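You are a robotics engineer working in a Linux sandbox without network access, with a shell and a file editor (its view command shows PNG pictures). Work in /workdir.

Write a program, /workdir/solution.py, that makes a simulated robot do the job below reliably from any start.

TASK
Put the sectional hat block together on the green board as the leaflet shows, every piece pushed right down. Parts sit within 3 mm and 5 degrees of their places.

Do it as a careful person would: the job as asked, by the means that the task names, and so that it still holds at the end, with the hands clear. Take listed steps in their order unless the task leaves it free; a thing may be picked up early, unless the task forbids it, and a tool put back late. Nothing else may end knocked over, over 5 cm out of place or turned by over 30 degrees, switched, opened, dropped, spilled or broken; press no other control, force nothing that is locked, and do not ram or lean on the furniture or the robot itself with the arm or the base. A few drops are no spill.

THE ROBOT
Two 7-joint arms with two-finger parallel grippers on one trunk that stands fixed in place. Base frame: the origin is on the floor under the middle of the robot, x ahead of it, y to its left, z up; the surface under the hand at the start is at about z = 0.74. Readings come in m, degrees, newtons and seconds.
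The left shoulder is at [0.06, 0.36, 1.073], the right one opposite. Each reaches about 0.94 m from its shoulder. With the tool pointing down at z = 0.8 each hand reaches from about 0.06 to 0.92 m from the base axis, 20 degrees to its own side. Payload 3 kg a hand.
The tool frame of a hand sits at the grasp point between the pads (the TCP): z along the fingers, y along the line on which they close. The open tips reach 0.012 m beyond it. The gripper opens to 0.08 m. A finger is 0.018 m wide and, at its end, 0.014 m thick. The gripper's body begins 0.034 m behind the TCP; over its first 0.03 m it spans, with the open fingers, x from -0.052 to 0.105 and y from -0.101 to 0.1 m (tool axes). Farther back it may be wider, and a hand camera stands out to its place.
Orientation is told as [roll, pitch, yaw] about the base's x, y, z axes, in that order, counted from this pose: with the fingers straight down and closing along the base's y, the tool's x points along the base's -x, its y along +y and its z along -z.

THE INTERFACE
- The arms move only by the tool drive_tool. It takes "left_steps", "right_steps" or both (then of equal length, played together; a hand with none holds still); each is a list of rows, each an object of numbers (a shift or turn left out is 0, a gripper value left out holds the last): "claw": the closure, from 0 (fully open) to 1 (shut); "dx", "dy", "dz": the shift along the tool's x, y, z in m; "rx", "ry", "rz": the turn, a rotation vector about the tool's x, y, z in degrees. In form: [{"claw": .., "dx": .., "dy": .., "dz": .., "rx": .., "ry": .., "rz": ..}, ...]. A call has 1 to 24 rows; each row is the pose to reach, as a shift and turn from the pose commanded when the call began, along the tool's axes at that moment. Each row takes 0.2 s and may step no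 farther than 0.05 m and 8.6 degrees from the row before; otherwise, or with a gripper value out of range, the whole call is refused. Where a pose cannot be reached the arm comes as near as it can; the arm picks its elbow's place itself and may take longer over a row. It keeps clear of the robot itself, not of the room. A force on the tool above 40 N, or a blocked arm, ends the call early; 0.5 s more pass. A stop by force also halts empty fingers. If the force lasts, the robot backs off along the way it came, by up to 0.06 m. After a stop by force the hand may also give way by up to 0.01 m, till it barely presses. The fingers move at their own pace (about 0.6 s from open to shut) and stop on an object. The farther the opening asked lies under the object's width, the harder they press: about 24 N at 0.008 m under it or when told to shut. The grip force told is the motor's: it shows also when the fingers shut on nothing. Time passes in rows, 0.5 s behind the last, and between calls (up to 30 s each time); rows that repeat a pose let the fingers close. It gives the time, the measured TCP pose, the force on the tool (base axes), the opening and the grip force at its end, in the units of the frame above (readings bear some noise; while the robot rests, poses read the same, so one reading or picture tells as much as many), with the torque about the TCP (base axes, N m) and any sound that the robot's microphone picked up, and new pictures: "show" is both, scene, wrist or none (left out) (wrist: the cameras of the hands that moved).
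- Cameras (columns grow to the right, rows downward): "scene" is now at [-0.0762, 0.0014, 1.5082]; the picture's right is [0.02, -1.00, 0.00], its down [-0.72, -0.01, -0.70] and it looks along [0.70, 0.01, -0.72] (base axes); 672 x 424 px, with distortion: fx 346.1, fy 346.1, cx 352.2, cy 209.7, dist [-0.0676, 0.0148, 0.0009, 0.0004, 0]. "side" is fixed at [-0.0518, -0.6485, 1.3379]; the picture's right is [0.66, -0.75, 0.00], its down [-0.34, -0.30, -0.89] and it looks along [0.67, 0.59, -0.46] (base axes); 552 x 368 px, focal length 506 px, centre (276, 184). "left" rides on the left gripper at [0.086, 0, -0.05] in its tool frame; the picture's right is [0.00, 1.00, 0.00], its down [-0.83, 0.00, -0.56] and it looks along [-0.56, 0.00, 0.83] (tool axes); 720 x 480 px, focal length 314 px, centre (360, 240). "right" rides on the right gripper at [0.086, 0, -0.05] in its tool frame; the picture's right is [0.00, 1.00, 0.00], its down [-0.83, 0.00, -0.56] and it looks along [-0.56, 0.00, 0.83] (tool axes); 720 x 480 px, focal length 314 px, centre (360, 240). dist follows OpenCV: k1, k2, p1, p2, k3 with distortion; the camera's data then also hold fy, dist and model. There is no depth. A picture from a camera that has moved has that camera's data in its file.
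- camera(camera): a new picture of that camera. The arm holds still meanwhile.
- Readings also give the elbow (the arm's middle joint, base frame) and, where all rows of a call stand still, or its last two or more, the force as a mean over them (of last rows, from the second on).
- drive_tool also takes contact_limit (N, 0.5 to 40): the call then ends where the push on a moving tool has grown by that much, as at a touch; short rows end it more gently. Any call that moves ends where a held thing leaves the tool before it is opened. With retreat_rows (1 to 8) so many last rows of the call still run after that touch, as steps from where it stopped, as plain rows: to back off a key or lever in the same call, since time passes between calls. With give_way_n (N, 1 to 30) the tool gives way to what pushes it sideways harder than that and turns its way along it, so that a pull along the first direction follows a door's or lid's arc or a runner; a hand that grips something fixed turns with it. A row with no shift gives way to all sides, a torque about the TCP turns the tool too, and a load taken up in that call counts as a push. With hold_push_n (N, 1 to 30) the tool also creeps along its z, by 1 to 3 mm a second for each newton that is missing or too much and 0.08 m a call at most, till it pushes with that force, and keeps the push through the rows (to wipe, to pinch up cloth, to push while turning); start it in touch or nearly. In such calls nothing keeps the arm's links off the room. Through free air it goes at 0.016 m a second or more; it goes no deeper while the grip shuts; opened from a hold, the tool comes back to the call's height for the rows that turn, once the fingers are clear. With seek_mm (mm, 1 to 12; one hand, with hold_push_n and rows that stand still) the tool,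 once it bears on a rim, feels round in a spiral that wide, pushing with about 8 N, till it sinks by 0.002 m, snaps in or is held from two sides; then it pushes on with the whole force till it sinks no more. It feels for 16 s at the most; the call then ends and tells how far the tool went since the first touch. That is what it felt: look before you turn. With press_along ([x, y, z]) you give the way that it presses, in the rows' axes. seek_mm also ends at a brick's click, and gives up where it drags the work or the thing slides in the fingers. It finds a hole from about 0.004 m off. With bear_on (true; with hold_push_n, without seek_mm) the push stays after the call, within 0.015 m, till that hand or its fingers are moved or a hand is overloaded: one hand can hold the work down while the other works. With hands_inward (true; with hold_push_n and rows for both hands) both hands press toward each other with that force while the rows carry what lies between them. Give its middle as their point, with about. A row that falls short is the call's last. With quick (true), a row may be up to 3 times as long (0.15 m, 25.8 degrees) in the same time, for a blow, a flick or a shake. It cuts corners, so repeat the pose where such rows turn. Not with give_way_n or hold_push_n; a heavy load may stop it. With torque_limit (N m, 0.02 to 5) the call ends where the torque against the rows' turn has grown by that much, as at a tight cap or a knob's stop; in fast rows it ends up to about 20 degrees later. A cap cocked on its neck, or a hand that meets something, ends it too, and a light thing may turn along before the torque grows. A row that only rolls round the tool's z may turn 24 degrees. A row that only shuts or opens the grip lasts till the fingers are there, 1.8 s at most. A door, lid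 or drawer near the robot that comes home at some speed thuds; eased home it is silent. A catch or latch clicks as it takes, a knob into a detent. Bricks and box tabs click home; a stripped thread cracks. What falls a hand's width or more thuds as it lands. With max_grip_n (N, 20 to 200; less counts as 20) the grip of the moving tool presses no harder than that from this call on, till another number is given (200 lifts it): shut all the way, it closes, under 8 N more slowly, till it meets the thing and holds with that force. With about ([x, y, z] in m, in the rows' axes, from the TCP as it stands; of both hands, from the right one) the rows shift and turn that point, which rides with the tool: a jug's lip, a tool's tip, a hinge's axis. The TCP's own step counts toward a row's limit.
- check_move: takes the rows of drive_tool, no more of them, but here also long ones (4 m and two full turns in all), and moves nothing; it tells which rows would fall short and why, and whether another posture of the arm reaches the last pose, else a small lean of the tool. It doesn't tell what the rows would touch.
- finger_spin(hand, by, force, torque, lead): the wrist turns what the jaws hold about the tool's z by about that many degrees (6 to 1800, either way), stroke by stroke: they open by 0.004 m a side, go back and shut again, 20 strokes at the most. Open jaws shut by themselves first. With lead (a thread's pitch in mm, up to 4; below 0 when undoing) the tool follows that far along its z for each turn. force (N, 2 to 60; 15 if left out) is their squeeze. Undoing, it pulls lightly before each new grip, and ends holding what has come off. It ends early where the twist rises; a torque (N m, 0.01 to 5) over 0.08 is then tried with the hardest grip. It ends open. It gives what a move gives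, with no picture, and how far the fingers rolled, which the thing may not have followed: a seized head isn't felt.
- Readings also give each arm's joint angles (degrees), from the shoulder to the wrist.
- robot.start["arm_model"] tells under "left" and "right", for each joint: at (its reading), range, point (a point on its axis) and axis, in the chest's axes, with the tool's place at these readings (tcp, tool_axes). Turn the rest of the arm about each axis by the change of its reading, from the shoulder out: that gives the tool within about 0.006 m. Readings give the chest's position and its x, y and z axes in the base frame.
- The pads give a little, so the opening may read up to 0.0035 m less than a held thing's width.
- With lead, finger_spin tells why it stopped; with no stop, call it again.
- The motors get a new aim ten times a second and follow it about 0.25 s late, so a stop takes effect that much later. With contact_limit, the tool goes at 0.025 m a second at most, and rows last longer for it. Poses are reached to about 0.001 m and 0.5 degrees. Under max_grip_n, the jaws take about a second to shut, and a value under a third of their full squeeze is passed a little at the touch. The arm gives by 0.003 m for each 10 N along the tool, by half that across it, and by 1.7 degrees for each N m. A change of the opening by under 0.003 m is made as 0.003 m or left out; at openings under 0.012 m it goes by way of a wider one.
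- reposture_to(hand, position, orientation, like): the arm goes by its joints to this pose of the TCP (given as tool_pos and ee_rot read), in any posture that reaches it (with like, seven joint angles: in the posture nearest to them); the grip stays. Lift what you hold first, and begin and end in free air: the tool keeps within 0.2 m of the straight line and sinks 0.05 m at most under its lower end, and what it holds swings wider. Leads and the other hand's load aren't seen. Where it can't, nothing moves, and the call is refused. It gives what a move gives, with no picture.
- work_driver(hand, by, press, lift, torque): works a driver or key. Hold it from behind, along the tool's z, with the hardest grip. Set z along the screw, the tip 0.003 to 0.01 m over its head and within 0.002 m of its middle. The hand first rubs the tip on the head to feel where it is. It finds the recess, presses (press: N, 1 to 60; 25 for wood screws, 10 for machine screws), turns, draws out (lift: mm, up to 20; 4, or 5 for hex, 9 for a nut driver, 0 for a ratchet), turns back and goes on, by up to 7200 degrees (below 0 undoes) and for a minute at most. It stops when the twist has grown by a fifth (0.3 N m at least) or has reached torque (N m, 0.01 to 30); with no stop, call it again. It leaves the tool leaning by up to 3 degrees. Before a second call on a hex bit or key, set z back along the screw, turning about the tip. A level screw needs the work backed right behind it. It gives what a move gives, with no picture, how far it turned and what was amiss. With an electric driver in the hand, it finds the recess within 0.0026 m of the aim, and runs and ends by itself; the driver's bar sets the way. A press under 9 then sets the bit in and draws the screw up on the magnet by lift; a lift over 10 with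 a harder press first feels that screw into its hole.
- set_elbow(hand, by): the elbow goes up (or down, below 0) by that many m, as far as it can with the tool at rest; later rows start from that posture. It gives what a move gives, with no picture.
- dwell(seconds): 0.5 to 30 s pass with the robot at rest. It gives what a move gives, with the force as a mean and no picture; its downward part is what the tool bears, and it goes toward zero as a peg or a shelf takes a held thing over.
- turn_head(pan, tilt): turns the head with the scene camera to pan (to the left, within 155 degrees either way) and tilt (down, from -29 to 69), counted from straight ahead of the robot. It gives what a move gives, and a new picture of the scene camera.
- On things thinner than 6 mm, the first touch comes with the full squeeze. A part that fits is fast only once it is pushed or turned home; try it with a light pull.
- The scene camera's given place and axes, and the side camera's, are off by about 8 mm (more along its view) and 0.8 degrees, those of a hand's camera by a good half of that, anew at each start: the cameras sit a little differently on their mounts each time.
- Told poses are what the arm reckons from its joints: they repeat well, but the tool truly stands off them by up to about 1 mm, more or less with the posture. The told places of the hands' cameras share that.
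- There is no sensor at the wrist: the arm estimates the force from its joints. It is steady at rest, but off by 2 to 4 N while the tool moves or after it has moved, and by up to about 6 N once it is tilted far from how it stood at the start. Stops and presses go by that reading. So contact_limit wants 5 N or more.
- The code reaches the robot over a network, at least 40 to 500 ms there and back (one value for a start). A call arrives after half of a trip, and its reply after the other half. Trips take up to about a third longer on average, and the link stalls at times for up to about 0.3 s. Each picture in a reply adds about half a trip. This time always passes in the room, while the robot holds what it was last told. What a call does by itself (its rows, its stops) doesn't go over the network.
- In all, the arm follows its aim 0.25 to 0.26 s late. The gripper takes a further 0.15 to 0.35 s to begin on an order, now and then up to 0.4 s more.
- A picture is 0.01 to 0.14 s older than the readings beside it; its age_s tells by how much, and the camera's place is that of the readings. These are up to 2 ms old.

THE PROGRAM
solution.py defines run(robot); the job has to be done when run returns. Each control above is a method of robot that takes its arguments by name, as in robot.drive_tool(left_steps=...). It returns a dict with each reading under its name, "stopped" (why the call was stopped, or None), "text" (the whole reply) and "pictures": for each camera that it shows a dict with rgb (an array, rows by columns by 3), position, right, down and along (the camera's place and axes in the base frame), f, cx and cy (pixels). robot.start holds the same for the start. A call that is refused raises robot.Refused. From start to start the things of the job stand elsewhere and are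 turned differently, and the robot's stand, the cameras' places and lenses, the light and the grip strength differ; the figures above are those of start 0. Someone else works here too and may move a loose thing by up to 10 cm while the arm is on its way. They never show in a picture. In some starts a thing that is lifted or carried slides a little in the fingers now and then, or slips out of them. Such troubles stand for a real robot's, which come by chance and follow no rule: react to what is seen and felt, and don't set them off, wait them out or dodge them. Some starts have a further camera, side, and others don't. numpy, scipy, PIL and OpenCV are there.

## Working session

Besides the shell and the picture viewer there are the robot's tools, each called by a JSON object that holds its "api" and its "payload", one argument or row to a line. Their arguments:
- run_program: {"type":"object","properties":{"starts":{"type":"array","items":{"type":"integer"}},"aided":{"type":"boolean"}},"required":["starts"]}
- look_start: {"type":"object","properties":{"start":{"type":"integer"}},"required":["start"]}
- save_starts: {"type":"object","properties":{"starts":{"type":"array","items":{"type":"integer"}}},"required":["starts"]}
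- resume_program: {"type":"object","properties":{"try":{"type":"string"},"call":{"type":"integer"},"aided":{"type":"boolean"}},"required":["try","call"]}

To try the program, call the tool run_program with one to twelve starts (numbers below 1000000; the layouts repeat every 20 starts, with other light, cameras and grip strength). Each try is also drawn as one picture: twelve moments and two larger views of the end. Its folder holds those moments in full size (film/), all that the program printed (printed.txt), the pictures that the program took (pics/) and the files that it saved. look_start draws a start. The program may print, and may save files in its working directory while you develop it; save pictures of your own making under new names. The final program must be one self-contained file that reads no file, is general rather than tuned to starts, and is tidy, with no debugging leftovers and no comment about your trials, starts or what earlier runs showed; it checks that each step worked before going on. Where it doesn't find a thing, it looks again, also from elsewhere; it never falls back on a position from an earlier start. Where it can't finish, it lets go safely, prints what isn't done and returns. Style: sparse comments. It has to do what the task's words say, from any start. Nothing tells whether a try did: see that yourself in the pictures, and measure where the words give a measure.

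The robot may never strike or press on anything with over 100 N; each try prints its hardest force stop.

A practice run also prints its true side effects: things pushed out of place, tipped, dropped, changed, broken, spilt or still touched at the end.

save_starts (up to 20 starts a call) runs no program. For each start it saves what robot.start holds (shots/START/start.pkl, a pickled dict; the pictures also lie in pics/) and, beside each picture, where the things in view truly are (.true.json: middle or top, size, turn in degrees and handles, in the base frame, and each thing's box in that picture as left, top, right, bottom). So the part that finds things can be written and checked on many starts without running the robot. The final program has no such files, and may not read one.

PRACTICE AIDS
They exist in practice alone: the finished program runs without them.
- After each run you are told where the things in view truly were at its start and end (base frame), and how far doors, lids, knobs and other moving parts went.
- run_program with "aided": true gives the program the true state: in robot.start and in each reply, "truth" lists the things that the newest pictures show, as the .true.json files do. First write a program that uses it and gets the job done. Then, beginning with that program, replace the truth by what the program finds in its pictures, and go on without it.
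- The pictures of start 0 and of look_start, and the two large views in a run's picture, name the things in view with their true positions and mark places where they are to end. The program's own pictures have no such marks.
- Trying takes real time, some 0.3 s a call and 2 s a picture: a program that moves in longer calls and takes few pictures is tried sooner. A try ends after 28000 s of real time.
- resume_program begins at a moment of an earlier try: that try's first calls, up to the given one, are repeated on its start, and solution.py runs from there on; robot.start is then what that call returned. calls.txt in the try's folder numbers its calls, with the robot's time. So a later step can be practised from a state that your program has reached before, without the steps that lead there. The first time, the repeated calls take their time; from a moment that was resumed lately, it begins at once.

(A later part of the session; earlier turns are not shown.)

View /workdir/tmp/m.png

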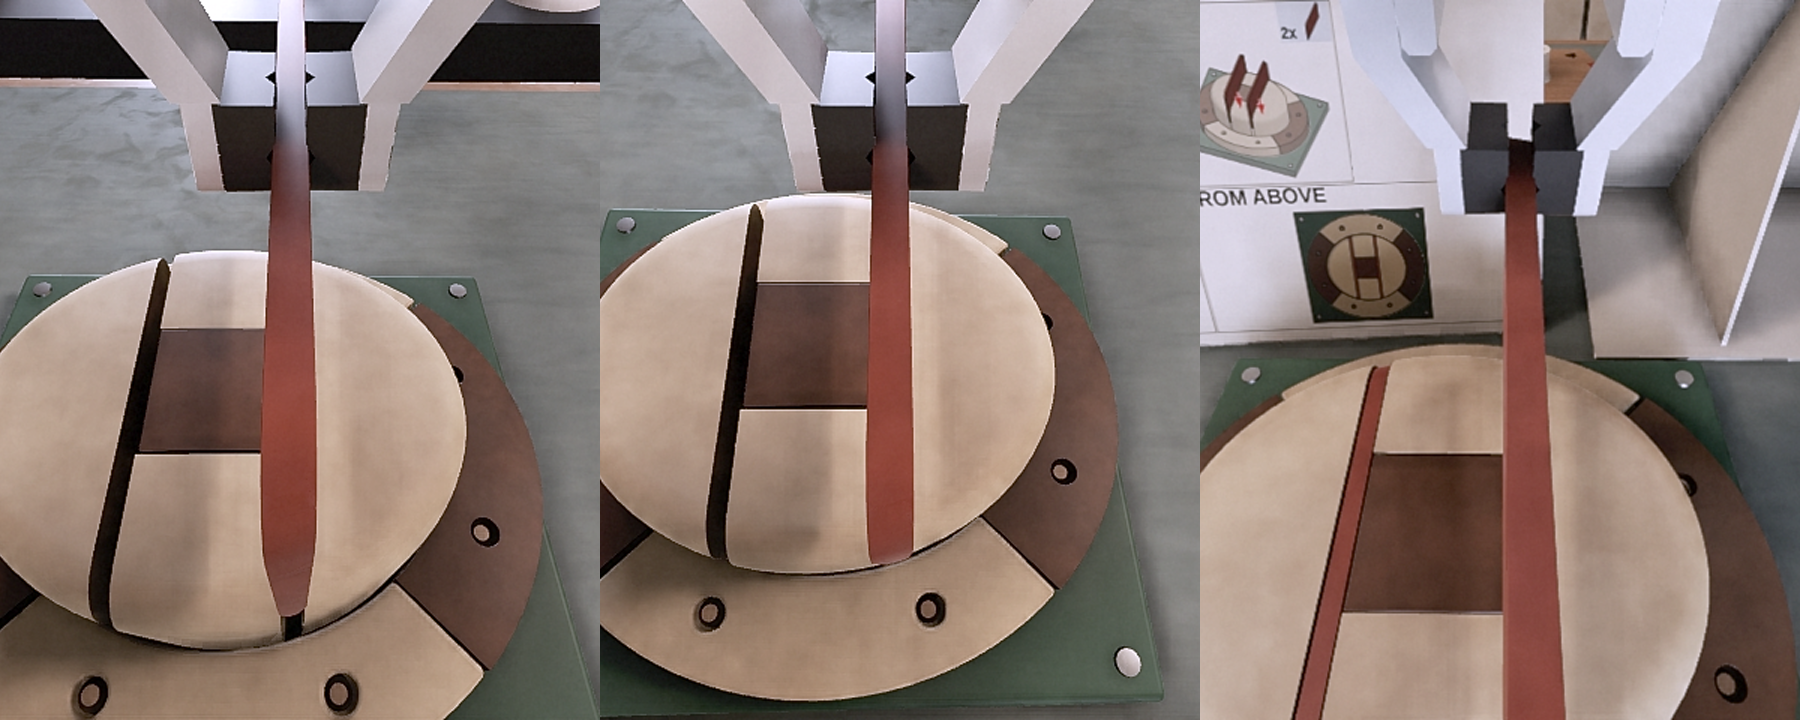

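```bash
cd /workdir && wc -l src/*.py && cat build.sh ed.py g.sh && cat src/a_geom.py src/aa_hand.py src/b_shapes.py
```

```text
  133 src/a_geom.py
   48 src/aa_hand.py
  201 src/b_shapes.py
  124 src/c_view.py
  132 src/d_fit.py
  112 src/e_find.py
  211 src/f_arm.py
  232 src/g_plan.py
  410 src/h_job.py
 1603 total
#!/bin/bash
# ./build.sh extra...  -> solution.py
cat src/*.py dbg.py "$@" > solution.py && python -c "import ast;ast.parse(open('solution.py').read())"
import glob
def sub(a,b,n=1):
    hits=[f for f in sorted(glob.glob('/workdir/src/*.py')) if a in open(f).read()]
    assert len(hits)==1,(hits,a[:80])
    s=open(hits[0]).read(); assert n!=1 or s.count(a)==1,('many',a[:80]); open(hits[0],'w').write(s.replace(a,b))
#!/bin/bash
# g.sh RUN [start] : condensed logs
for d in runs/$(printf %03d $1)_start${2:-*}; do echo "=== $d"; awk '/TROUBLE|INJECT|== drag/{t=1} /TROUBLE|INJECT|SLID|failed|forget|cpu|push|== drag|touch -?[0-9]|hand over|AIR|seat None/{print;next} /found/{if(t)print}' $d/log.txt | grep -v -E "go failed|text:" | sed -e 's/ piece//; s/out of the fingers//; s/crown //' | cut -c1-${W:-170}; grep -A12 Traceback $d/printed.txt 2>/dev/null | tail -8; done
"""Builds the sectional hat block on its board with two arms and their hand cameras."""
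from collections import Counter, namedtuple
from itertools import permutations, product

import cv2
import numpy as np
from scipy.ndimage import gaussian_filter1d
from scipy.optimize import least_squares
from scipy.spatial import ConvexHull
from scipy.spatial.transform import Rotation

TABLE_Z = 0.74
BOARD_SIZE = (0.245, 0.27, 0.018)
CROWN_AXES = (0.074, 0.088)
BRIM_AXES = (0.117, 0.131)
CROWN_HEIGHT = 0.075
BRIM_HEIGHT = 0.024
SLOT_FLOOR = 0.005
FLAT = (0.006, 0.006, 0.0004, 0.1, 0.1, 5)
NUDGED = (0.003, 0.003, 0.002, 2, 2, 3)
FREE = (0.005, 0.005, 0.005, 5, 5, 5)
UP = np.array([0.0, 0.0, 1.0])
TOOL_DOWN = np.diag([-1.0, 1.0, -1.0, 1.0])


# Rigid poses are 4 x 4 matrices; lengths are in m and angles in degrees.

def shift(x=0.0, y=0.0, z=0.0):
    pose = np.eye(4)
    pose[:3, 3] = x, y, z
    return pose


def moved(poses, offsets):
    """Poses shifted along the base's axes."""
    offsets = np.asarray(offsets)
    steps = np.zeros((*offsets.shape[:-1], 4, 4))
    steps[..., :3, 3] = offsets
    return poses + steps


def turn(x=0.0, y=0.0, z=0.0):
    pose = np.eye(4)
    pose[:3, :3] = Rotation.from_rotvec([x, y, z], degrees=True).as_matrix()
    return pose


def twist(six):
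    return shift(*six[:3]) @ turn(*six[3:])


def untwist(pose):
    return np.r_[pose[:3, 3], Rotation.from_matrix(pose[:3, :3]).as_rotvec(degrees=True)]


def inverse(pose):
    return np.linalg.inv(pose)


def stance(yaw=0.0, pitch=0.0, roll=0.0):
    """Tool orientation; a positive pitch raises the hand camera."""
    return turn(z=yaw) @ turn(y=pitch) @ turn(x=roll) @ TOOL_DOWN


def apply(pose, points):
    origin = pose[..., None, :3, 3] if pose.ndim > 2 else pose[:3, 3]
    return np.asarray(points) @ pose[..., :3, :3].swapaxes(-1, -2) + origin


def flat_pose(x, y, z, yaw):
    return shift(x, y, z) @ turn(z=yaw)


def yaw_of(pose):
    return np.degrees(np.arctan2(pose[1, 0] - pose[0, 1], pose[0, 0] + pose[1, 1]))


def tilt_of(pose):
    return np.degrees(np.arccos(np.clip(pose[..., 2, 2], -1, 1)))


def is_near(pose, other, within, degrees):
    error = untwist(inverse(pose) @ other)
    return np.linalg.norm(error[:3]) < within and np.linalg.norm(error[3:]) < degrees


def polyline(stops, count):
    """Points along straight legs, about count of them in all, that include every stop but the first."""
    stops = np.array(stops, float)
    lengths = np.linalg.norm(np.diff(stops, axis=0), axis=1)
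    step = max(lengths.sum() / (count - len(lengths)), 0.004)
    return [point for a, b, length in zip(stops, stops[1:], lengths)
            for point in np.linspace(a, b, int(length / step) + 2)[1:]]


def poses_along(stops, step):
    """Tool poses through stops of x, y, z, yaw, pitch and roll, with a soft beginning and end."""
    legs = np.diff(stops, axis=0)
    rows = np.maximum(np.linalg.norm(legs[:, :3], axis=1) / step, np.linalg.norm(legs[:, 3:], axis=1) / 7)
    rows = np.r_[0, np.cumsum(rows + 1e-9)]
    count = int(rows[-1]) + 1
    marks = np.r_[0.4, np.arange(1, count), count - 0.4, count] if count > 2 else np.arange(count) + 1.0
    columns = [np.interp(marks * rows[-1] / count, rows, column) for column in np.transpose(stops)]
    return [shift(*row[:3]) @ stance(*row[3:]) for row in zip(*columns)]


def wrap(angle, period=360.0):
    return (angle + period / 2) % period - period / 2


def unit(vectors):
    return vectors / (np.linalg.norm(vectors, axis=-1, keepdims=True) + 1e-12)


def dots(a, b):
    return (a * b).sum(-1)


def box_corners(xs, ys, zs):
    return np.array(list(product(xs, ys, zs)), float)


def hull_planes(points):
    return np.unique(ConvexHull(points).equations.round(5), axis=0)


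def chords(planes, starts, directions):
    """Where lines enter and leave a convex solid, in multiples of their directions."""
    rate = directions @ planes[:, :3].T
    rate = np.where(np.abs(rate) < 1e-9, 1e-9, rate)
    cut = -(starts @ planes[:, :3].T + planes[:, 3]) / rate
    return np.where(rate < 0, cut, -np.inf).max(-1), np.where(rate > 0, cut, np.inf).min(-1)



# Boxes around the hand's body, rear housing, camera and wrist, in the tool frame.
HAND_BOXES = (((-0.028, 0.028), (-0.104, 0.104), (-0.1, -0.032)), ((-0.054, -0.028), (-0.07, 0.07), (-0.09, -0.04)),
              ((0.03, 0.107), (-0.02, 0.02), (-0.085, -0.038)), ((-0.06, 0.06), (-0.06, 0.06), (-0.25, -0.1)))
PAD = box_corners(np.linspace(-0.008, 0.008, 5), (0,), np.linspace(-0.007, 0.011, 10))


def finger_corners(opening):
    """Convex parts of both fingers."""
    parts = []
    for side in (-1, 1):
        pad = box_corners((-0.009, 0.009), side * (opening / 2 + np.array([0, 0.014])), (-0.008, 0.012))
        root = box_corners((-0.0105, 0.0105), side * (opening / 2 + np.array([0.006, 0.026])), (-0.034,))
        parts += [pad, np.vstack([pad[pad[:, 2] < 0], root])]
    return parts


def hand_outline():
    """Points on the hand, and for each how it moves along the tool's y as the fingers open."""
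    body = []
    for box in HAND_BOXES:
        spacing = 0.011 if box[2][1] > -0.05 else 0.04
        xs, ys = (np.linspace(a, b, int((b - a) / spacing) + 2) for a, b in box[:2])
        body += [box_corners(xs, ys, box[2][1:]), box_corners(box[0], ys[::2], np.linspace(*box[2], 4)[:-1])]
    finger = np.vstack([box_corners((-0.009, 0, 0.009), (0, 0.007, 0.014), (0.012,))] + [
        box_corners((-0.01, 0.01), (inner, outer), (z,))
        for inner, outer, z in ((0, 0.015, -0.002), (0.002, 0.018, -0.014), (0.004, 0.022, -0.024))])
    points = np.vstack(body + [finger, finger * [1, -1, 1]])
    spread = np.zeros(len(points))
    spread[-2 * len(finger):] = np.repeat([0.5, -0.5], len(finger))
    return points, spread[:, None] * [0, 1, 0]


HAND_POINTS, HAND_SPREAD = hand_outline()


def hand_points(opening):
    return HAND_POINTS + np.minimum(opening, 0.08)[..., None, None] * HAND_SPREAD


def hand_gap(points, opening=None):
    """How far a set of points keeps from all that the hand sweeps along its z; with an opening, the fingers count."""
    x, y, z = points[..., 0], np.abs(points[..., 1]), points[..., 2]
    gaps = [np.max([xs[0] - x, x - xs[1], y - ys[1], z - zs[1]], 0) for xs, ys, zs in HAND_BOXES]
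    if opening is not None:
        gaps.append(np.max([np.abs(x) - 0.0105, y - np.asarray(opening)[..., None] / 2 - 0.026, z - 0.012], 0))
    return np.min(gaps, (0, -1))

class Shape:
    """A kind of piece, as a stack of outlines. Its x points outward from the board's middle, and its origin lies
    under the middle of its bounding box. It may be let go up to drop above its seat; entry tells how far out
    it comes down, and the height at which it moves over the seat."""

    def __init__(self, name, rings, wood, seats, pinches, drop, entry=(0.0, 0.02), holes=(), parts=None):
        rings = np.array(rings, float)
        self.name, self.wood, self.seats, self.drop, self.entry = name, wood, seats, drop, entry
        self.radius = (rings[..., 0].max() + rings[..., 0].min()) / 2
        self.rings = rings - [self.radius, 0, 0]
        self.corners = self.rings.reshape(-1, 3)
        self.height = self.corners[:, 2].max()
        parts = [self.rings[:, part].reshape(-1, 3) for part in parts or [slice(None)]]
        self.solids = [hull_planes(part) for part in parts]
        self.volume = sum(ConvexHull(part).volume for part in parts)
        self.holes = [(x - self.radius, y) for x, y in holes]
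        self.points, self.tangents, self.faces = self.sample_edges()
        middle = self.points[np.abs(self.points[:, 1]) < 0.025]
        self.core = (middle.min(0) + middle.max(0)) / 2
        grid = box_corners(*(np.linspace(a, b, int((b - a) / 0.011) + 2) for a, b in zip(self.corners.min(0), self.corners.max(0))))
        self.skin = np.vstack([self.points[::2], grid[self.contains(grid, 1e-4)]])
        self.grasps, self.widths, self.costs = map(np.concatenate, zip(*map(self.list_grasps, pinches)))

    def contains(self, points, margin):
        return np.any([(points @ planes[:, :3].T + planes[:, 3] < margin).all(-1) for planes in self.solids], 0)

    def list_grasps(self, pinch):
        """Tool poses from all around a pinch, with the widths gripped and a cost for a small or off-centre hold."""
        tools = shift(-self.radius) @ pinch @ AROUND
        closing = tools[:, :3, 1]
        enter, leave = np.swapaxes([chords(planes - [0, 0, 0, 1e-5], apply(tools, PAD), closing[:, None])
                                    for planes in self.solids], 0, 1)
        near, far = np.where(enter < leave, enter, 1).min(0), np.where(enter < leave, leave, -1).max(0)
        first, last = near.min(1, keepdims=True), far.max(1, keepdims=True)
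        share = ((near < first + 0.003) & (far > last - 0.003) & (near < far)).mean(1)
        tools[:, :3, 3] += closing * (first + last) / 2
        lever = np.linalg.norm(np.cross((tools[:, :3, 3] - self.core) * [1, 1, 0.3], closing), axis=1)
        good = (share > 0.17) & (hand_gap(apply(inverse(tools), self.skin)) > 0.001)
        cost = 2 * (1 / share[good] - 1) ** 1.5 + (lever[good] * self.volume / 4e-6 / share[good]) ** 2
        return tools[good], (last - first)[good, 0], cost

    def sample_edges(self, spacing=0.003):
        """Points along all edges, with the edge's direction and the normals of its two faces."""
        ring, ahead = self.rings, np.roll(self.rings, -1, 1)
        walls = unit(np.cross(ahead[1:] - ring[:-1], ring[1:] - ahead[:-1]))
        cap = np.tile([0.0, 0.0, 1.0], (1, ring.shape[1], 1))
        faces = np.concatenate([-cap, walls, cap])
        groups = [(ring, ahead, faces[:-1], faces[1:]), (ring[:-1], ring[1:], walls, np.roll(walls, 1, 1))]
        samples = []
        for group in groups:
            for a, b, first, second in zip(*(g.reshape(-1, 3) for g in group)):
                count = max(1, int(np.linalg.norm(b - a) / spacing))
                samples += [(a + (b - a) * (i + 0.5) / count, unit(b - a), first, second) for i in range(count)]
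        for (x, y), t in product(self.holes, np.linspace(0, 2 * np.pi, 12, endpoint=False)):
            out = np.array([np.cos(t), np.sin(t), 0])
            samples.append(([x, y, self.height] + HOLE_RADIUS * out, np.cross(out, [0, 0, 1]), [0, 0, 1], -out))
        samples = np.array(samples, float)
        return samples[:, 0], samples[:, 1], samples[:, 2:]

    def visible(self, eye):
        """Indices of the edge points that an eye (in the piece's frame) sees, and which are on the outline."""
        facing = dots((eye - self.points)[:, None], self.faces) > 0
        outline = facing[:, 0] != facing[:, 1]
        index = np.nonzero(outline | (facing.all(1) & (dots(self.faces[:, 0], self.faces[:, 1]) < 0.55)))[0]
        if len(self.solids) > 1:
            outside = self.points[index] + 0.002 * self.faces[index].sum(1)
            index = index[~hidden(eye, outside, [(planes, np.eye(4)) for planes in self.solids])]
        return index, outline[index]


def brim_rings(inner, outer, half_angle, bevel=0.0):
    def wall(axes, inset, side):
        end = half_angle - inset / np.mean(axes)
        points = arc(*np.subtract(axes, side * inset), end - bevel / np.mean(axes), 13)
        first, last = arc(*np.subtract(axes, side * (inset + bevel)), end, 2)
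        return ([first, *points, last] if bevel else points)[::side]

    levels = [(0, bevel), (bevel, 0), (BRIM_HEIGHT - bevel, 0), (BRIM_HEIGHT, bevel)][::1 if bevel else 3]
    return [[(x, y, z) for x, y in wall(outer, inset, 1) + wall(inner, inset, -1)] for z, inset in levels]


def brim_parts(count):
    """Splits a curved outline with count points on each wall into four nearly convex parts."""
    cuts = np.linspace(0, count - 1, 5).round().astype(int)
    return [np.r_[a:b + 1, 2 * count - 1 - b:2 * count - a] for a, b in zip(cuts, cuts[1:])]


def crown_rings(axes, outline, shoulder=0.014):
    """Outlines of a cut from the crown, whose top edge is rounded; outline(a, b, z) gives one."""
    levels = [(0, 0)] + [(CROWN_HEIGHT - shoulder * (1 - np.sin(t)), shoulder * (1 - np.cos(t)))
                         for t in np.linspace(0, np.pi / 2, 5)]
    return [[(x, y, z) for x, y in outline(axes[0] - inset, axes[1] - inset, z)] for z, inset in levels]


def arc(a, b, half_angle, count):
    return [(a * np.cos(t), b * np.sin(t)) for t in np.linspace(-half_angle, half_angle, count)]


def end_outline(a, b, _):
    return arc(a, b, np.arccos(0.03 / a), 17)


def side_outline(a, b, z):
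    inner = 0.0185 + 0.006 * z / CROWN_HEIGHT
    return [(inner, -0.0229)] + arc(a, b, np.arcsin(0.0229 / b), 5) + [(inner, 0.0229)]


def slip_outline(a, b, _):
    return [(x, side * b * np.sqrt(1 - (x / a) ** 2))
            for x, side in ((0.0235, -1), (0.0295, -1), (0.0295, 1), (0.0235, 1))]


def wedge_rings():
    return [[(x, -y, z), (x, y, z), (-x, y, z), (-x, -y, z)]
            for x, y, z in ((0.0182, 0.02, 0), (0.0186, 0.0228, 0.005), (0.024, 0.0228, CROWN_HEIGHT - 0.0003))]


def pinches(axis, xs, ys, zs):
    """Tool poses that close along one of the piece's axes, on a grid given in mm."""
    closing = {"x": stance(90), "y": stance(), "z": stance(roll=90)}[axis]
    return [shift(*point / 1000) @ closing for point in box_corners(xs, ys, zs)]


def brim_pinches(a, b):
    return [shift(a * np.cos(t), b * np.sin(t), z) @ stance(90 + np.degrees(np.arctan2(a * np.sin(t), b * np.cos(t))))
            for t in np.linspace(-0.5, 0.5, 11) for z in (0.016, 0.019, 0.022, 0.025, 0.028)]


AROUND = np.array([turn(z=flip) @ turn(y=angle) for flip in (0, 180) for angle in range(0, 360, 6)])
END_PINCHES = pinches("x", [59], [0], [20, 52, 57, 62]) + pinches("z", [40, 48, 56, 64], range(-40, 41, 10), [37.5])
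SIDE_PINCHES = pinches("x", [48], [-8, 0, 8], [18, 37, 52, 57, 62]) + pinches("y", [39, 47, 55], [0], [18, 37, 52, 60])
WEDGE_PINCHES = pinches("y", [-8, 0, 8], [0], [18, 37, 57, 74, 77]) + pinches("x", [0], [-8, 0, 8], [18, 37, 57])
SLIP_PINCHES = (pinches("x", [26.5], [-55, -30, -15, 0, 15, 30, 55], [8, 37, 64, 76])
                + pinches("z", [14, 16.3, 36.7, 39], [-48, -40, -30, 0, 30, 40, 48], [37.5]))

HOLE_RADIUS = 0.006
LONG_BRIM = Shape("long brim piece", brim_rings((0.076, 0.09), BRIM_AXES, 0.774, 0.0012), "light", (0, 180),
                  brim_pinches(0.0965, 0.1105), 0.013, (0.0, 0.02), [(0.0886, -0.0417), (0.0886, 0.0417)], brim_parts(15))
SHORT_BRIM = Shape("short brim piece", brim_rings((0.0903, 0.076), (0.131, 0.1167), 0.774), "dark", (-90, 90),
                   brim_pinches(0.1105, 0.0965), 0.013, (0.004, 0.0218), [(0.1013, -0.0363), (0.1013, 0.0363)], brim_parts(13))
END = Shape("crown end piece", crown_rings(CROWN_AXES[::-1], end_outline), "light", (90, -90), END_PINCHES, 0.006, (-0.01, 0.0195))
SIDE = Shape("crown side piece", crown_rings(CROWN_AXES, side_outline), "light", (0, 180), SIDE_PINCHES, 0.0095, (-0.003, 0.0195))
WEDGE = Shape("crown wedge", wedge_rings(), "dark", (0,), WEDGE_PINCHES, 0.016)
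SLIP = Shape("sizing slip", crown_rings((0.088, 0.0735), slip_outline), "red", (90, -90), SLIP_PINCHES, 0.014)
LEAFLET_ORDER = (LONG_BRIM, SHORT_BRIM, END, SIDE, WEDGE, SLIP)
PEGS = [(sx * x, sy * y, height) for sx, sy in product((-1, 1), repeat=2) for x, y, height in
        ((0.0885, 0.042, 0.02), (0.0365, 0.1015, 0.02), (0.028, 0.054, 0.015), (0.048, 0, 0.015))]


class Piece:
    def __init__(self, shape, pose, seat=None):
        self.shape, self.pose, self.seat = shape, pose, seat

    def core(self):
        return apply(self.pose, self.shape.core)

    def stands(self):
        return tilt_of(self.pose) < 3 and self.pose[2, 3] < TABLE_Z + SLOT_FLOOR + 0.002

    def rests(self):
        """Whether it stands, or lies flat on the table."""
        return self.stands() or is_near(self.pose, laid_flat(self.shape, self.pose), 0.001, 1)

    def solids(self):
        return [(planes, self.pose) for planes in self.shape.solids]


def seat_pose(board, shape, seat):
    return board @ turn(z=seat) @ shift(shape.radius)


def fits_seat(shape, seat, pose, above=0.003):
    """Whether a piece is in its seat, or up to so far above it. The wedge has play until the slips are in."""
    error = untwist(inverse(seat) @ pose)
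    angle = wrap(yaw_of(inverse(seat) @ pose), 180 if shape is WEDGE else 360)
    play = 0.008 if shape is WEDGE else 0.0035
    return np.hypot(*error[:2]) < play and abs(error[2]) < above and abs(angle) < 5 and tilt_of(pose) < 5


def laid_flat(shape, pose):
    """The pose in which the piece's most downward face lies on the table."""
    normals = np.vstack(shape.solids)[:, :3] @ pose[:3, :3].T
    core = shift(*apply(pose, shape.core))
    pose = core @ turn(*np.degrees(np.cross(UP, normals[normals[:, 2].argmin()]))) @ inverse(core) @ pose
    return shift(z=TABLE_Z - apply(pose, shape.corners)[:, 2].min()) @ pose


def furniture_height(board, points):
    """The table with the two leaflets behind the board (one leans back, one forward) and the cabinet beside it."""
    ahead, aside, _ = np.moveaxis(apply(inverse(board), points), -1, 0)
    foot = 0.156 - 0.1 * np.maximum(aside - 0.15, 0)
    leaflets = np.where((aside < -0.05) & (ahead > 0.19), 1.0, 2 * (ahead - foot))
    return TABLE_Z + np.clip(leaflets, 0.115 * ((aside < -0.54) & (ahead > 0.03)), 0.27)


def edge_distance(board, points):
    """How far points are inside the working part of the table."""
    ahead, aside, _ = np.moveaxis(apply(inverse(board), points), -1, 0)
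    return np.min([ahead + 0.39, aside + 0.55, 0.6 - aside], 0)
```

```bash
cd /workdir && cat src/c_view.py src/d_fit.py
```

```text
class View:
    """One picture with its camera; pose is the told one until a mount correction is put on."""

    def __init__(self, picture, mount=None, balance=1.0):
        self.rgb = (picture["rgb"] / balance).astype(np.float32)
        u, _, vt = np.linalg.svd(np.column_stack([picture[k] for k in ("right", "down", "along")]))
        self.told = shift(*picture["position"])
        self.told[:3, :3] = u @ vt
        self.pose = self.told if mount is None else self.told @ mount
        self.focal = np.array([picture["f"], picture.get("fy", picture["f"])])
        self.centre = np.array([picture["cx"], picture["cy"]]) - 0.5
        self.radial = picture.get("dist", (0.0, 0.0))[:2]
        self.tool = None
        self.solids = []
        self.fingers = np.zeros(self.rgb.shape[:2], np.uint8)

    def project(self, points, pose=None):
        pose = self.pose if pose is None else pose
        local = (points - pose[:3, 3]) @ pose[:3, :3]
        ray = np.clip(local[..., :2] / np.maximum(local[..., 2:], 1e-3), -3, 3)
        r2 = (ray ** 2).sum(-1, keepdims=True)
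        return ray * (1 + self.radial[0] * r2 + self.radial[1] * r2 ** 2) * self.focal + self.centre

    def sample(self, image, pixels):
        pixels = pixels.astype(np.float32)
        return cv2.remap(image, pixels[..., 0], pixels[..., 1], cv2.INTER_LINEAR, borderMode=cv2.BORDER_REPLICATE)

    def contains(self, pixels, margin=4):
        return ((pixels > margin) & (pixels < np.array(self.rgb.shape[1::-1]) - 1 - margin)).all(-1)

    def profiles(self, pixels, normals, steps):
        """Colours along each normal, averaged over a short stretch of the edge."""
        along = np.stack([normals[:, 1], -normals[:, 0]], 1)[:, None]
        line = pixels[:, None] + steps[None, :, None] * normals[:, None]
        return sum(self.sample(self.rgb, line + k * along) for k in (-1.5, 0, 1.5)) / 3


# The band of redness, log((R + 15) / (G + 15)) with the table as grey, that each wood shows at these levels of R.
RED_LEVELS = (0, 30, 60, 150, 200, 255)
TINTS = {"light": ((0, 0.12, 0.12, 0.1, 0.06, 0.03), (0.1, 0.33, 0.27, 0.23, 0.19, 0.14)),
         "dark": ((0, 0.2, 0.2, 0.15, 0.11, 0.1), (0.1, 0.58, 0.5, 0.42, 0.35, 0.2)),
         "red": ((0, 0.4, 0.48, 0.42, 0.32, 0.25), (0.1, 1.0, 1.1, 0.9, 0.8, 0.7))}


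def likeness(colours, wood):
    """How well colours fit a wood, from 0 to 1; near black and in glare nothing can be told."""
    red = colours[..., 0]
    tint = np.log((red + 15) / (colours[..., 1] + 15))
    low, high = (np.interp(red, RED_LEVELS, band) for band in TINTS[wood])
    fit = np.clip(0.5 + np.minimum(tint - low, high - tint) / 0.05, 0, 1)
    return 0.3 + (fit - 0.3) * np.clip(np.minimum(red - 6, 250 - colours[..., 1]) / 30, 0, 1)


def plane_grid(low, high, z, step):
    xs, ys = (np.arange(low[i], high[i], step) for i in (0, 1))
    return np.stack(np.meshgrid(xs, ys, [z], indexing="ij"), -1)[:, :, 0]


def best_peaks(response, trust, steps, reach):
    """Per row, the place and clearness (0 to 1) of the best local peak, near and trusted ones preferred."""
    left, mid, right, trust = response[:, :-2], response[:, 1:-1], response[:, 2:], trust[:, 1:-1]
    away = np.abs(steps[1:-1]) / np.reshape(reach, (-1, 1))
    merit = np.where((mid > left) & (mid >= right) & (away <= 1), trust * mid / (3 + mid) * (1 - 0.6 * away ** 2), 0)
    best = np.arange(len(mid)), merit.argmax(1)
    a, b, c = left[best], mid[best], right[best]
    fine = np.clip((a - c) / (2 * (a - 2 * b + c) - 1e-9), -0.5, 0.5)
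    return steps[best[1] + 1] + fine * (steps[1] - steps[0]), (merit[best] > 0) * trust[best] * np.clip(b - 0.3, 0, 1)


def image_normals(view, points, tangents):
    pixels = view.project(points)
    along = unit(view.project(points + 1e-3 * tangents) - pixels)
    return pixels, np.stack([-along[:, 1], along[:, 0]], 1)


def board_lines():
    """Points and directions on the white outline that is painted on the board."""
    points, tangents = [], []
    t = np.linspace(0, 2 * np.pi, 120, endpoint=False)
    for a, b in (CROWN_AXES, BRIM_AXES):
        points.append(np.c_[a * np.cos(t), b * np.sin(t)])
        tangents.append(np.c_[-a * np.sin(t), b * np.cos(t)])
    strokes = [((-0.06, y), (0.06, y), 20) for y in (-0.03, -0.023, 0.023, 0.03)]
    strokes += [((x, -0.017), (x, 0.017), 8) for x in (-0.018, 0.018)]
    for corner in np.array(list(product((-1, 1), repeat=2))) / np.sqrt(2):
        strokes.append((corner * np.add(CROWN_AXES, 0.005), corner * np.add(BRIM_AXES, -0.005), 8))
    for start, end, count in strokes:
        points.append(np.linspace(start, end, count))
        tangents.append(np.tile(np.subtract(end, start), (count, 1)))
    return tuple(np.pad(a, ((0, 0), (0, 1))) for a in (np.vstack(points), unit(np.vstack(tangents))))


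LINE_POINTS, LINE_TANGENTS = board_lines()


def search_board(view, low, high, step=0.002):
    """Coarse pose of the board in one picture, and how well its white lines match there."""
    grid = plane_grid(np.subtract(low, 0.14), np.add(high, 0.14), TABLE_Z + BOARD_SIZE[2], step)
    pixels = view.project(grid)
    grey = np.log(view.sample(view.rgb.mean(2), pixels) + 20)
    ridge = cv2.morphologyEx(grey, cv2.MORPH_TOPHAT, np.ones((7, 7), np.uint8))
    ridge = cv2.GaussianBlur(np.minimum(ridge, 0.4) * view.contains(pixels), (0, 0), 1.0)
    ridge += np.random.default_rng(0).normal(0, 0.01, ridge.shape).astype(np.float32)
    half = int(0.14 / step)
    best = (-1.0, None)
    for yaw in range(-90, 90, 4):
        stencil = np.zeros((2 * half + 1,) * 2, np.float32)
        cells = (apply(turn(z=yaw), LINE_POINTS)[:, :2] / step).round().astype(int) + half
        stencil[cells[:, 0], cells[:, 1]] = 1
        match = cv2.matchTemplate(ridge, cv2.GaussianBlur(stencil, (0, 0), 1.5), cv2.TM_CCOEFF_NORMED)
        _, score, _, (j, i) = cv2.minMaxLoc(match)
        if score > best[0]:
            best = (score, flat_pose(*grid[i + half, j + half], yaw))
    return best


def hidden(eye, points, solids):
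    """Which points have one of the convex solids (planes, pose) between them and the eye."""
    blocked, rays = np.zeros(len(points), bool), points - eye
    for planes, pose in solids:
        enter, leave = chords(planes @ inverse(pose), eye, rays)
        blocked |= np.maximum(enter, 0) < np.minimum(leave, 1) - 0.002 / np.linalg.norm(rays, axis=1)
    return blocked


# Model points with the pixels and normals at which they were found, how clearly, and the search width.
Match = namedtuple("Match", "points pixels normals strength width")


def match_marks(view, pose, points, tangents, reach, solids, respond):
    """Searches across each point's line, within reach (m), for the best peak of a response."""
    eye, world = view.pose[:3, 3], apply(pose, points)
    pixels, normals = image_normals(view, world, tangents @ pose[:3, :3].T)
    seen = np.nonzero(view.contains(pixels))[0]
    seen = seen[~hidden(eye, world[seen], [*solids, *view.solids])]
    if len(seen) < 5:
        return []
    pixels, normals = pixels[seen], normals[seen]
    width = np.clip(reach * view.focal[0] / np.linalg.norm(world[seen] - eye, axis=1), 1.5, 25)
    steps = np.arange(-width.max() - 6, width.max() + 6, 0.5)
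    offset, strength = best_peaks(*respond(view.profiles(pixels, normals, steps), seen), steps, width)
    return [Match(points[seen], pixels + offset[:, None] * normals, normals, strength, width)]


def ridge_response(colours, _):
    ridge = -150 * gaussian_filter1d(np.log(colours.mean(2) + 30), 3.2, axis=1, order=2)
    return np.maximum(ridge, 0), np.ones_like(ridge)


def match_piece(view, shape, pose, reach, solids):
    eye = apply(inverse(pose), view.pose[:3, 3])
    index, outline = shape.visible(eye)
    points, tangents = shape.points[index], shape.tangents[index]
    # Directions are chosen so that the image normals point out of the piece.
    tangents = tangents * np.sign(dots(np.cross(points - eye, tangents), shape.faces[index].sum(1)) + 1e-12)[:, None]

    def respond(colours, seen):
        slope = gaussian_filter1d(colours, 2.0, axis=1, order=1)
        tint = slope - slope.mean(2, keepdims=True)
        edge = 50 * np.sqrt(slope.mean(2) ** 2 + 2 * (tint ** 2).sum(2)) / (colours.mean((1, 2))[:, None] + 25)
        wood = likeness(colours, shape.wood)
        inside, outside = np.roll(wood, 4, axis=1), np.roll(wood, -4, axis=1)
        return edge, (0.15 + 0.85 * inside) * np.where(outline[seen, None], 1 - 0.4 * outside, 0.3 + 0.7 * outside)

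    return match_marks(view, pose, points, tangents, reach, solids, respond)


def match_board(view, board, reach, seated=(), solids=()):
    """Finds the white lines and the edges of the seated pieces; all points are in the board's frame."""
    placed = [Piece(p.shape, seat_pose(board, p.shape, p.seat)) for p in seated]
    solids = [*solids, *(solid for piece in placed for solid in piece.solids())]
    widened = [(planes - [0, 0, 0, 0.003], pose) for planes, pose in solids]
    matches = match_marks(view, board, LINE_POINTS, LINE_TANGENTS, reach, widened, ridge_response)
    for piece in placed:
        matches += [match._replace(points=apply(inverse(board) @ piece.pose, match.points))
                    for match in match_piece(view, piece.shape, piece.pose, reach, solids)]
    return matches


def pose_rows(view, pose, points, normals):
    """How far points move along their image normals per unit of twist in the pose's frame."""
    world = apply(pose, points)
    base = view.project(world)
    slope = np.stack([dots(view.project(world + 1e-5 * pose[:3, i]) - base, normals) for i in range(3)], 1) / 1e-5
    return np.c_[slope, np.cross(points, slope) * np.pi / 180]


def fit(matcher, pose, views, spread, reaches):
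    """Draws a pose onto the marks found in the views; spread says how free its six components are.
    Returns the pose and the share of the marks that the pictures bear out."""
    prior, spread, support = pose, np.asarray(spread, float), 0.0
    for reach in reaches:
        found = [(view, match) for view in views for match in matcher(view, pose, reach)]
        if not found:
            return pose, 0.0
        strength, width = (np.concatenate([match[k] for _, match in found]) for k in (3, 4))
        rows = np.vstack([pose_rows(view, pose, m.points, m.normals) for view, m in found]) * spread
        for _ in range(4):
            errors = np.concatenate([dots(view.project(apply(pose, m.points)) - m.pixels, m.normals) for view, m in found])
            weights = 30 * len(views) / len(errors) * strength / (1 + (errors / np.maximum(0.25 * width, 0.5)) ** 2)
            pull = rows.T @ (weights * errors) + untwist(inverse(prior) @ pose) / spread
            pose = pose @ twist(-spread * np.linalg.solve(rows.T @ (rows * weights[:, None]) + np.eye(6), pull))
        support = np.mean(strength * np.exp(-0.5 * errors ** 2))
    return pose, support


def fit_piece(shape, pose, views, spread, reaches, solids=(), frame=None):
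    """Fits a piece; spread is meant in the given frame, else in the piece's own."""
    frame = pose if frame is None else frame
    offset = inverse(frame) @ pose

    def matcher(view, at, reach):
        return [match._replace(points=apply(offset, match.points))
                for match in match_piece(view, shape, at @ offset, reach, solids)]

    frame, support = fit(matcher, frame, views, spread, reaches)
    return frame @ offset, support


def fit_board(board, views, spread, reaches, seated=(), solids=()):
    return fit(lambda view, at, reach: match_board(view, at, reach, seated, solids), board, views, spread, reaches)


def calibrate(views, board):
    """Fits the camera's mount and the board's pose to several pictures of the empty board."""
    found = []
    for view in views:
        _, seen = search_board(view, board[:2, 3] - 0.035, board[:2, 3] + 0.035)
        seen = seen @ turn(z=180 * round((yaw_of(board) - yaw_of(seen)) / 180))
        seen, _ = fit_board(seen, [view], [0.01, 0.01, 0.01, 1, 1, 3], (0.006, 0.004, 0.002, 0.001))
        found += [(view, match) for match in match_board(view, seen, 0.001)]
    prior = np.r_[np.zeros(6), board[:2, 3], TABLE_Z + BOARD_SIZE[2], yaw_of(board)]
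    spread = np.r_[0.004, 0.004, 0.008, [0.5] * 3, 0.1, 0.1, 0.0007, 20.0]
    strength = np.concatenate([match.strength for _, match in found])

    def misfit(x):
        mount, pose = twist(x[:6]), flat_pose(*x[6:])
        return np.concatenate([dots(view.project(apply(pose, m.points), view.told @ mount) - m.pixels, m.normals)
                               for view, m in found])

    def cost(x, scale):
        error = misfit(x)
        return np.r_[0.2 * strength * error / np.sqrt(1 + np.abs(error) / scale), (x - prior) / spread]

    guess = prior
    for scale in (5.0, 0.7):
        guess = least_squares(cost, guess, args=(scale,), x_scale="jac").x
    return twist(guess[:6]), flat_pose(*guess[6:]), np.mean(strength * (np.abs(misfit(guess)) < 1.5))


def table_tint(views, board):
    """The colour of the table in front of the board, scaled to a green of 1."""
    grid = apply(board, plane_grid((-0.25, -0.3), (-0.15, 0.3), -BOARD_SIZE[2], 0.005))
    colours = np.vstack([view.sample(view.rgb, view.project(grid))[view.contains(view.project(grid))] for view in views]) + 1
    return np.median(colours / colours[:, 1:2], 0) if len(colours) else 1.0
```

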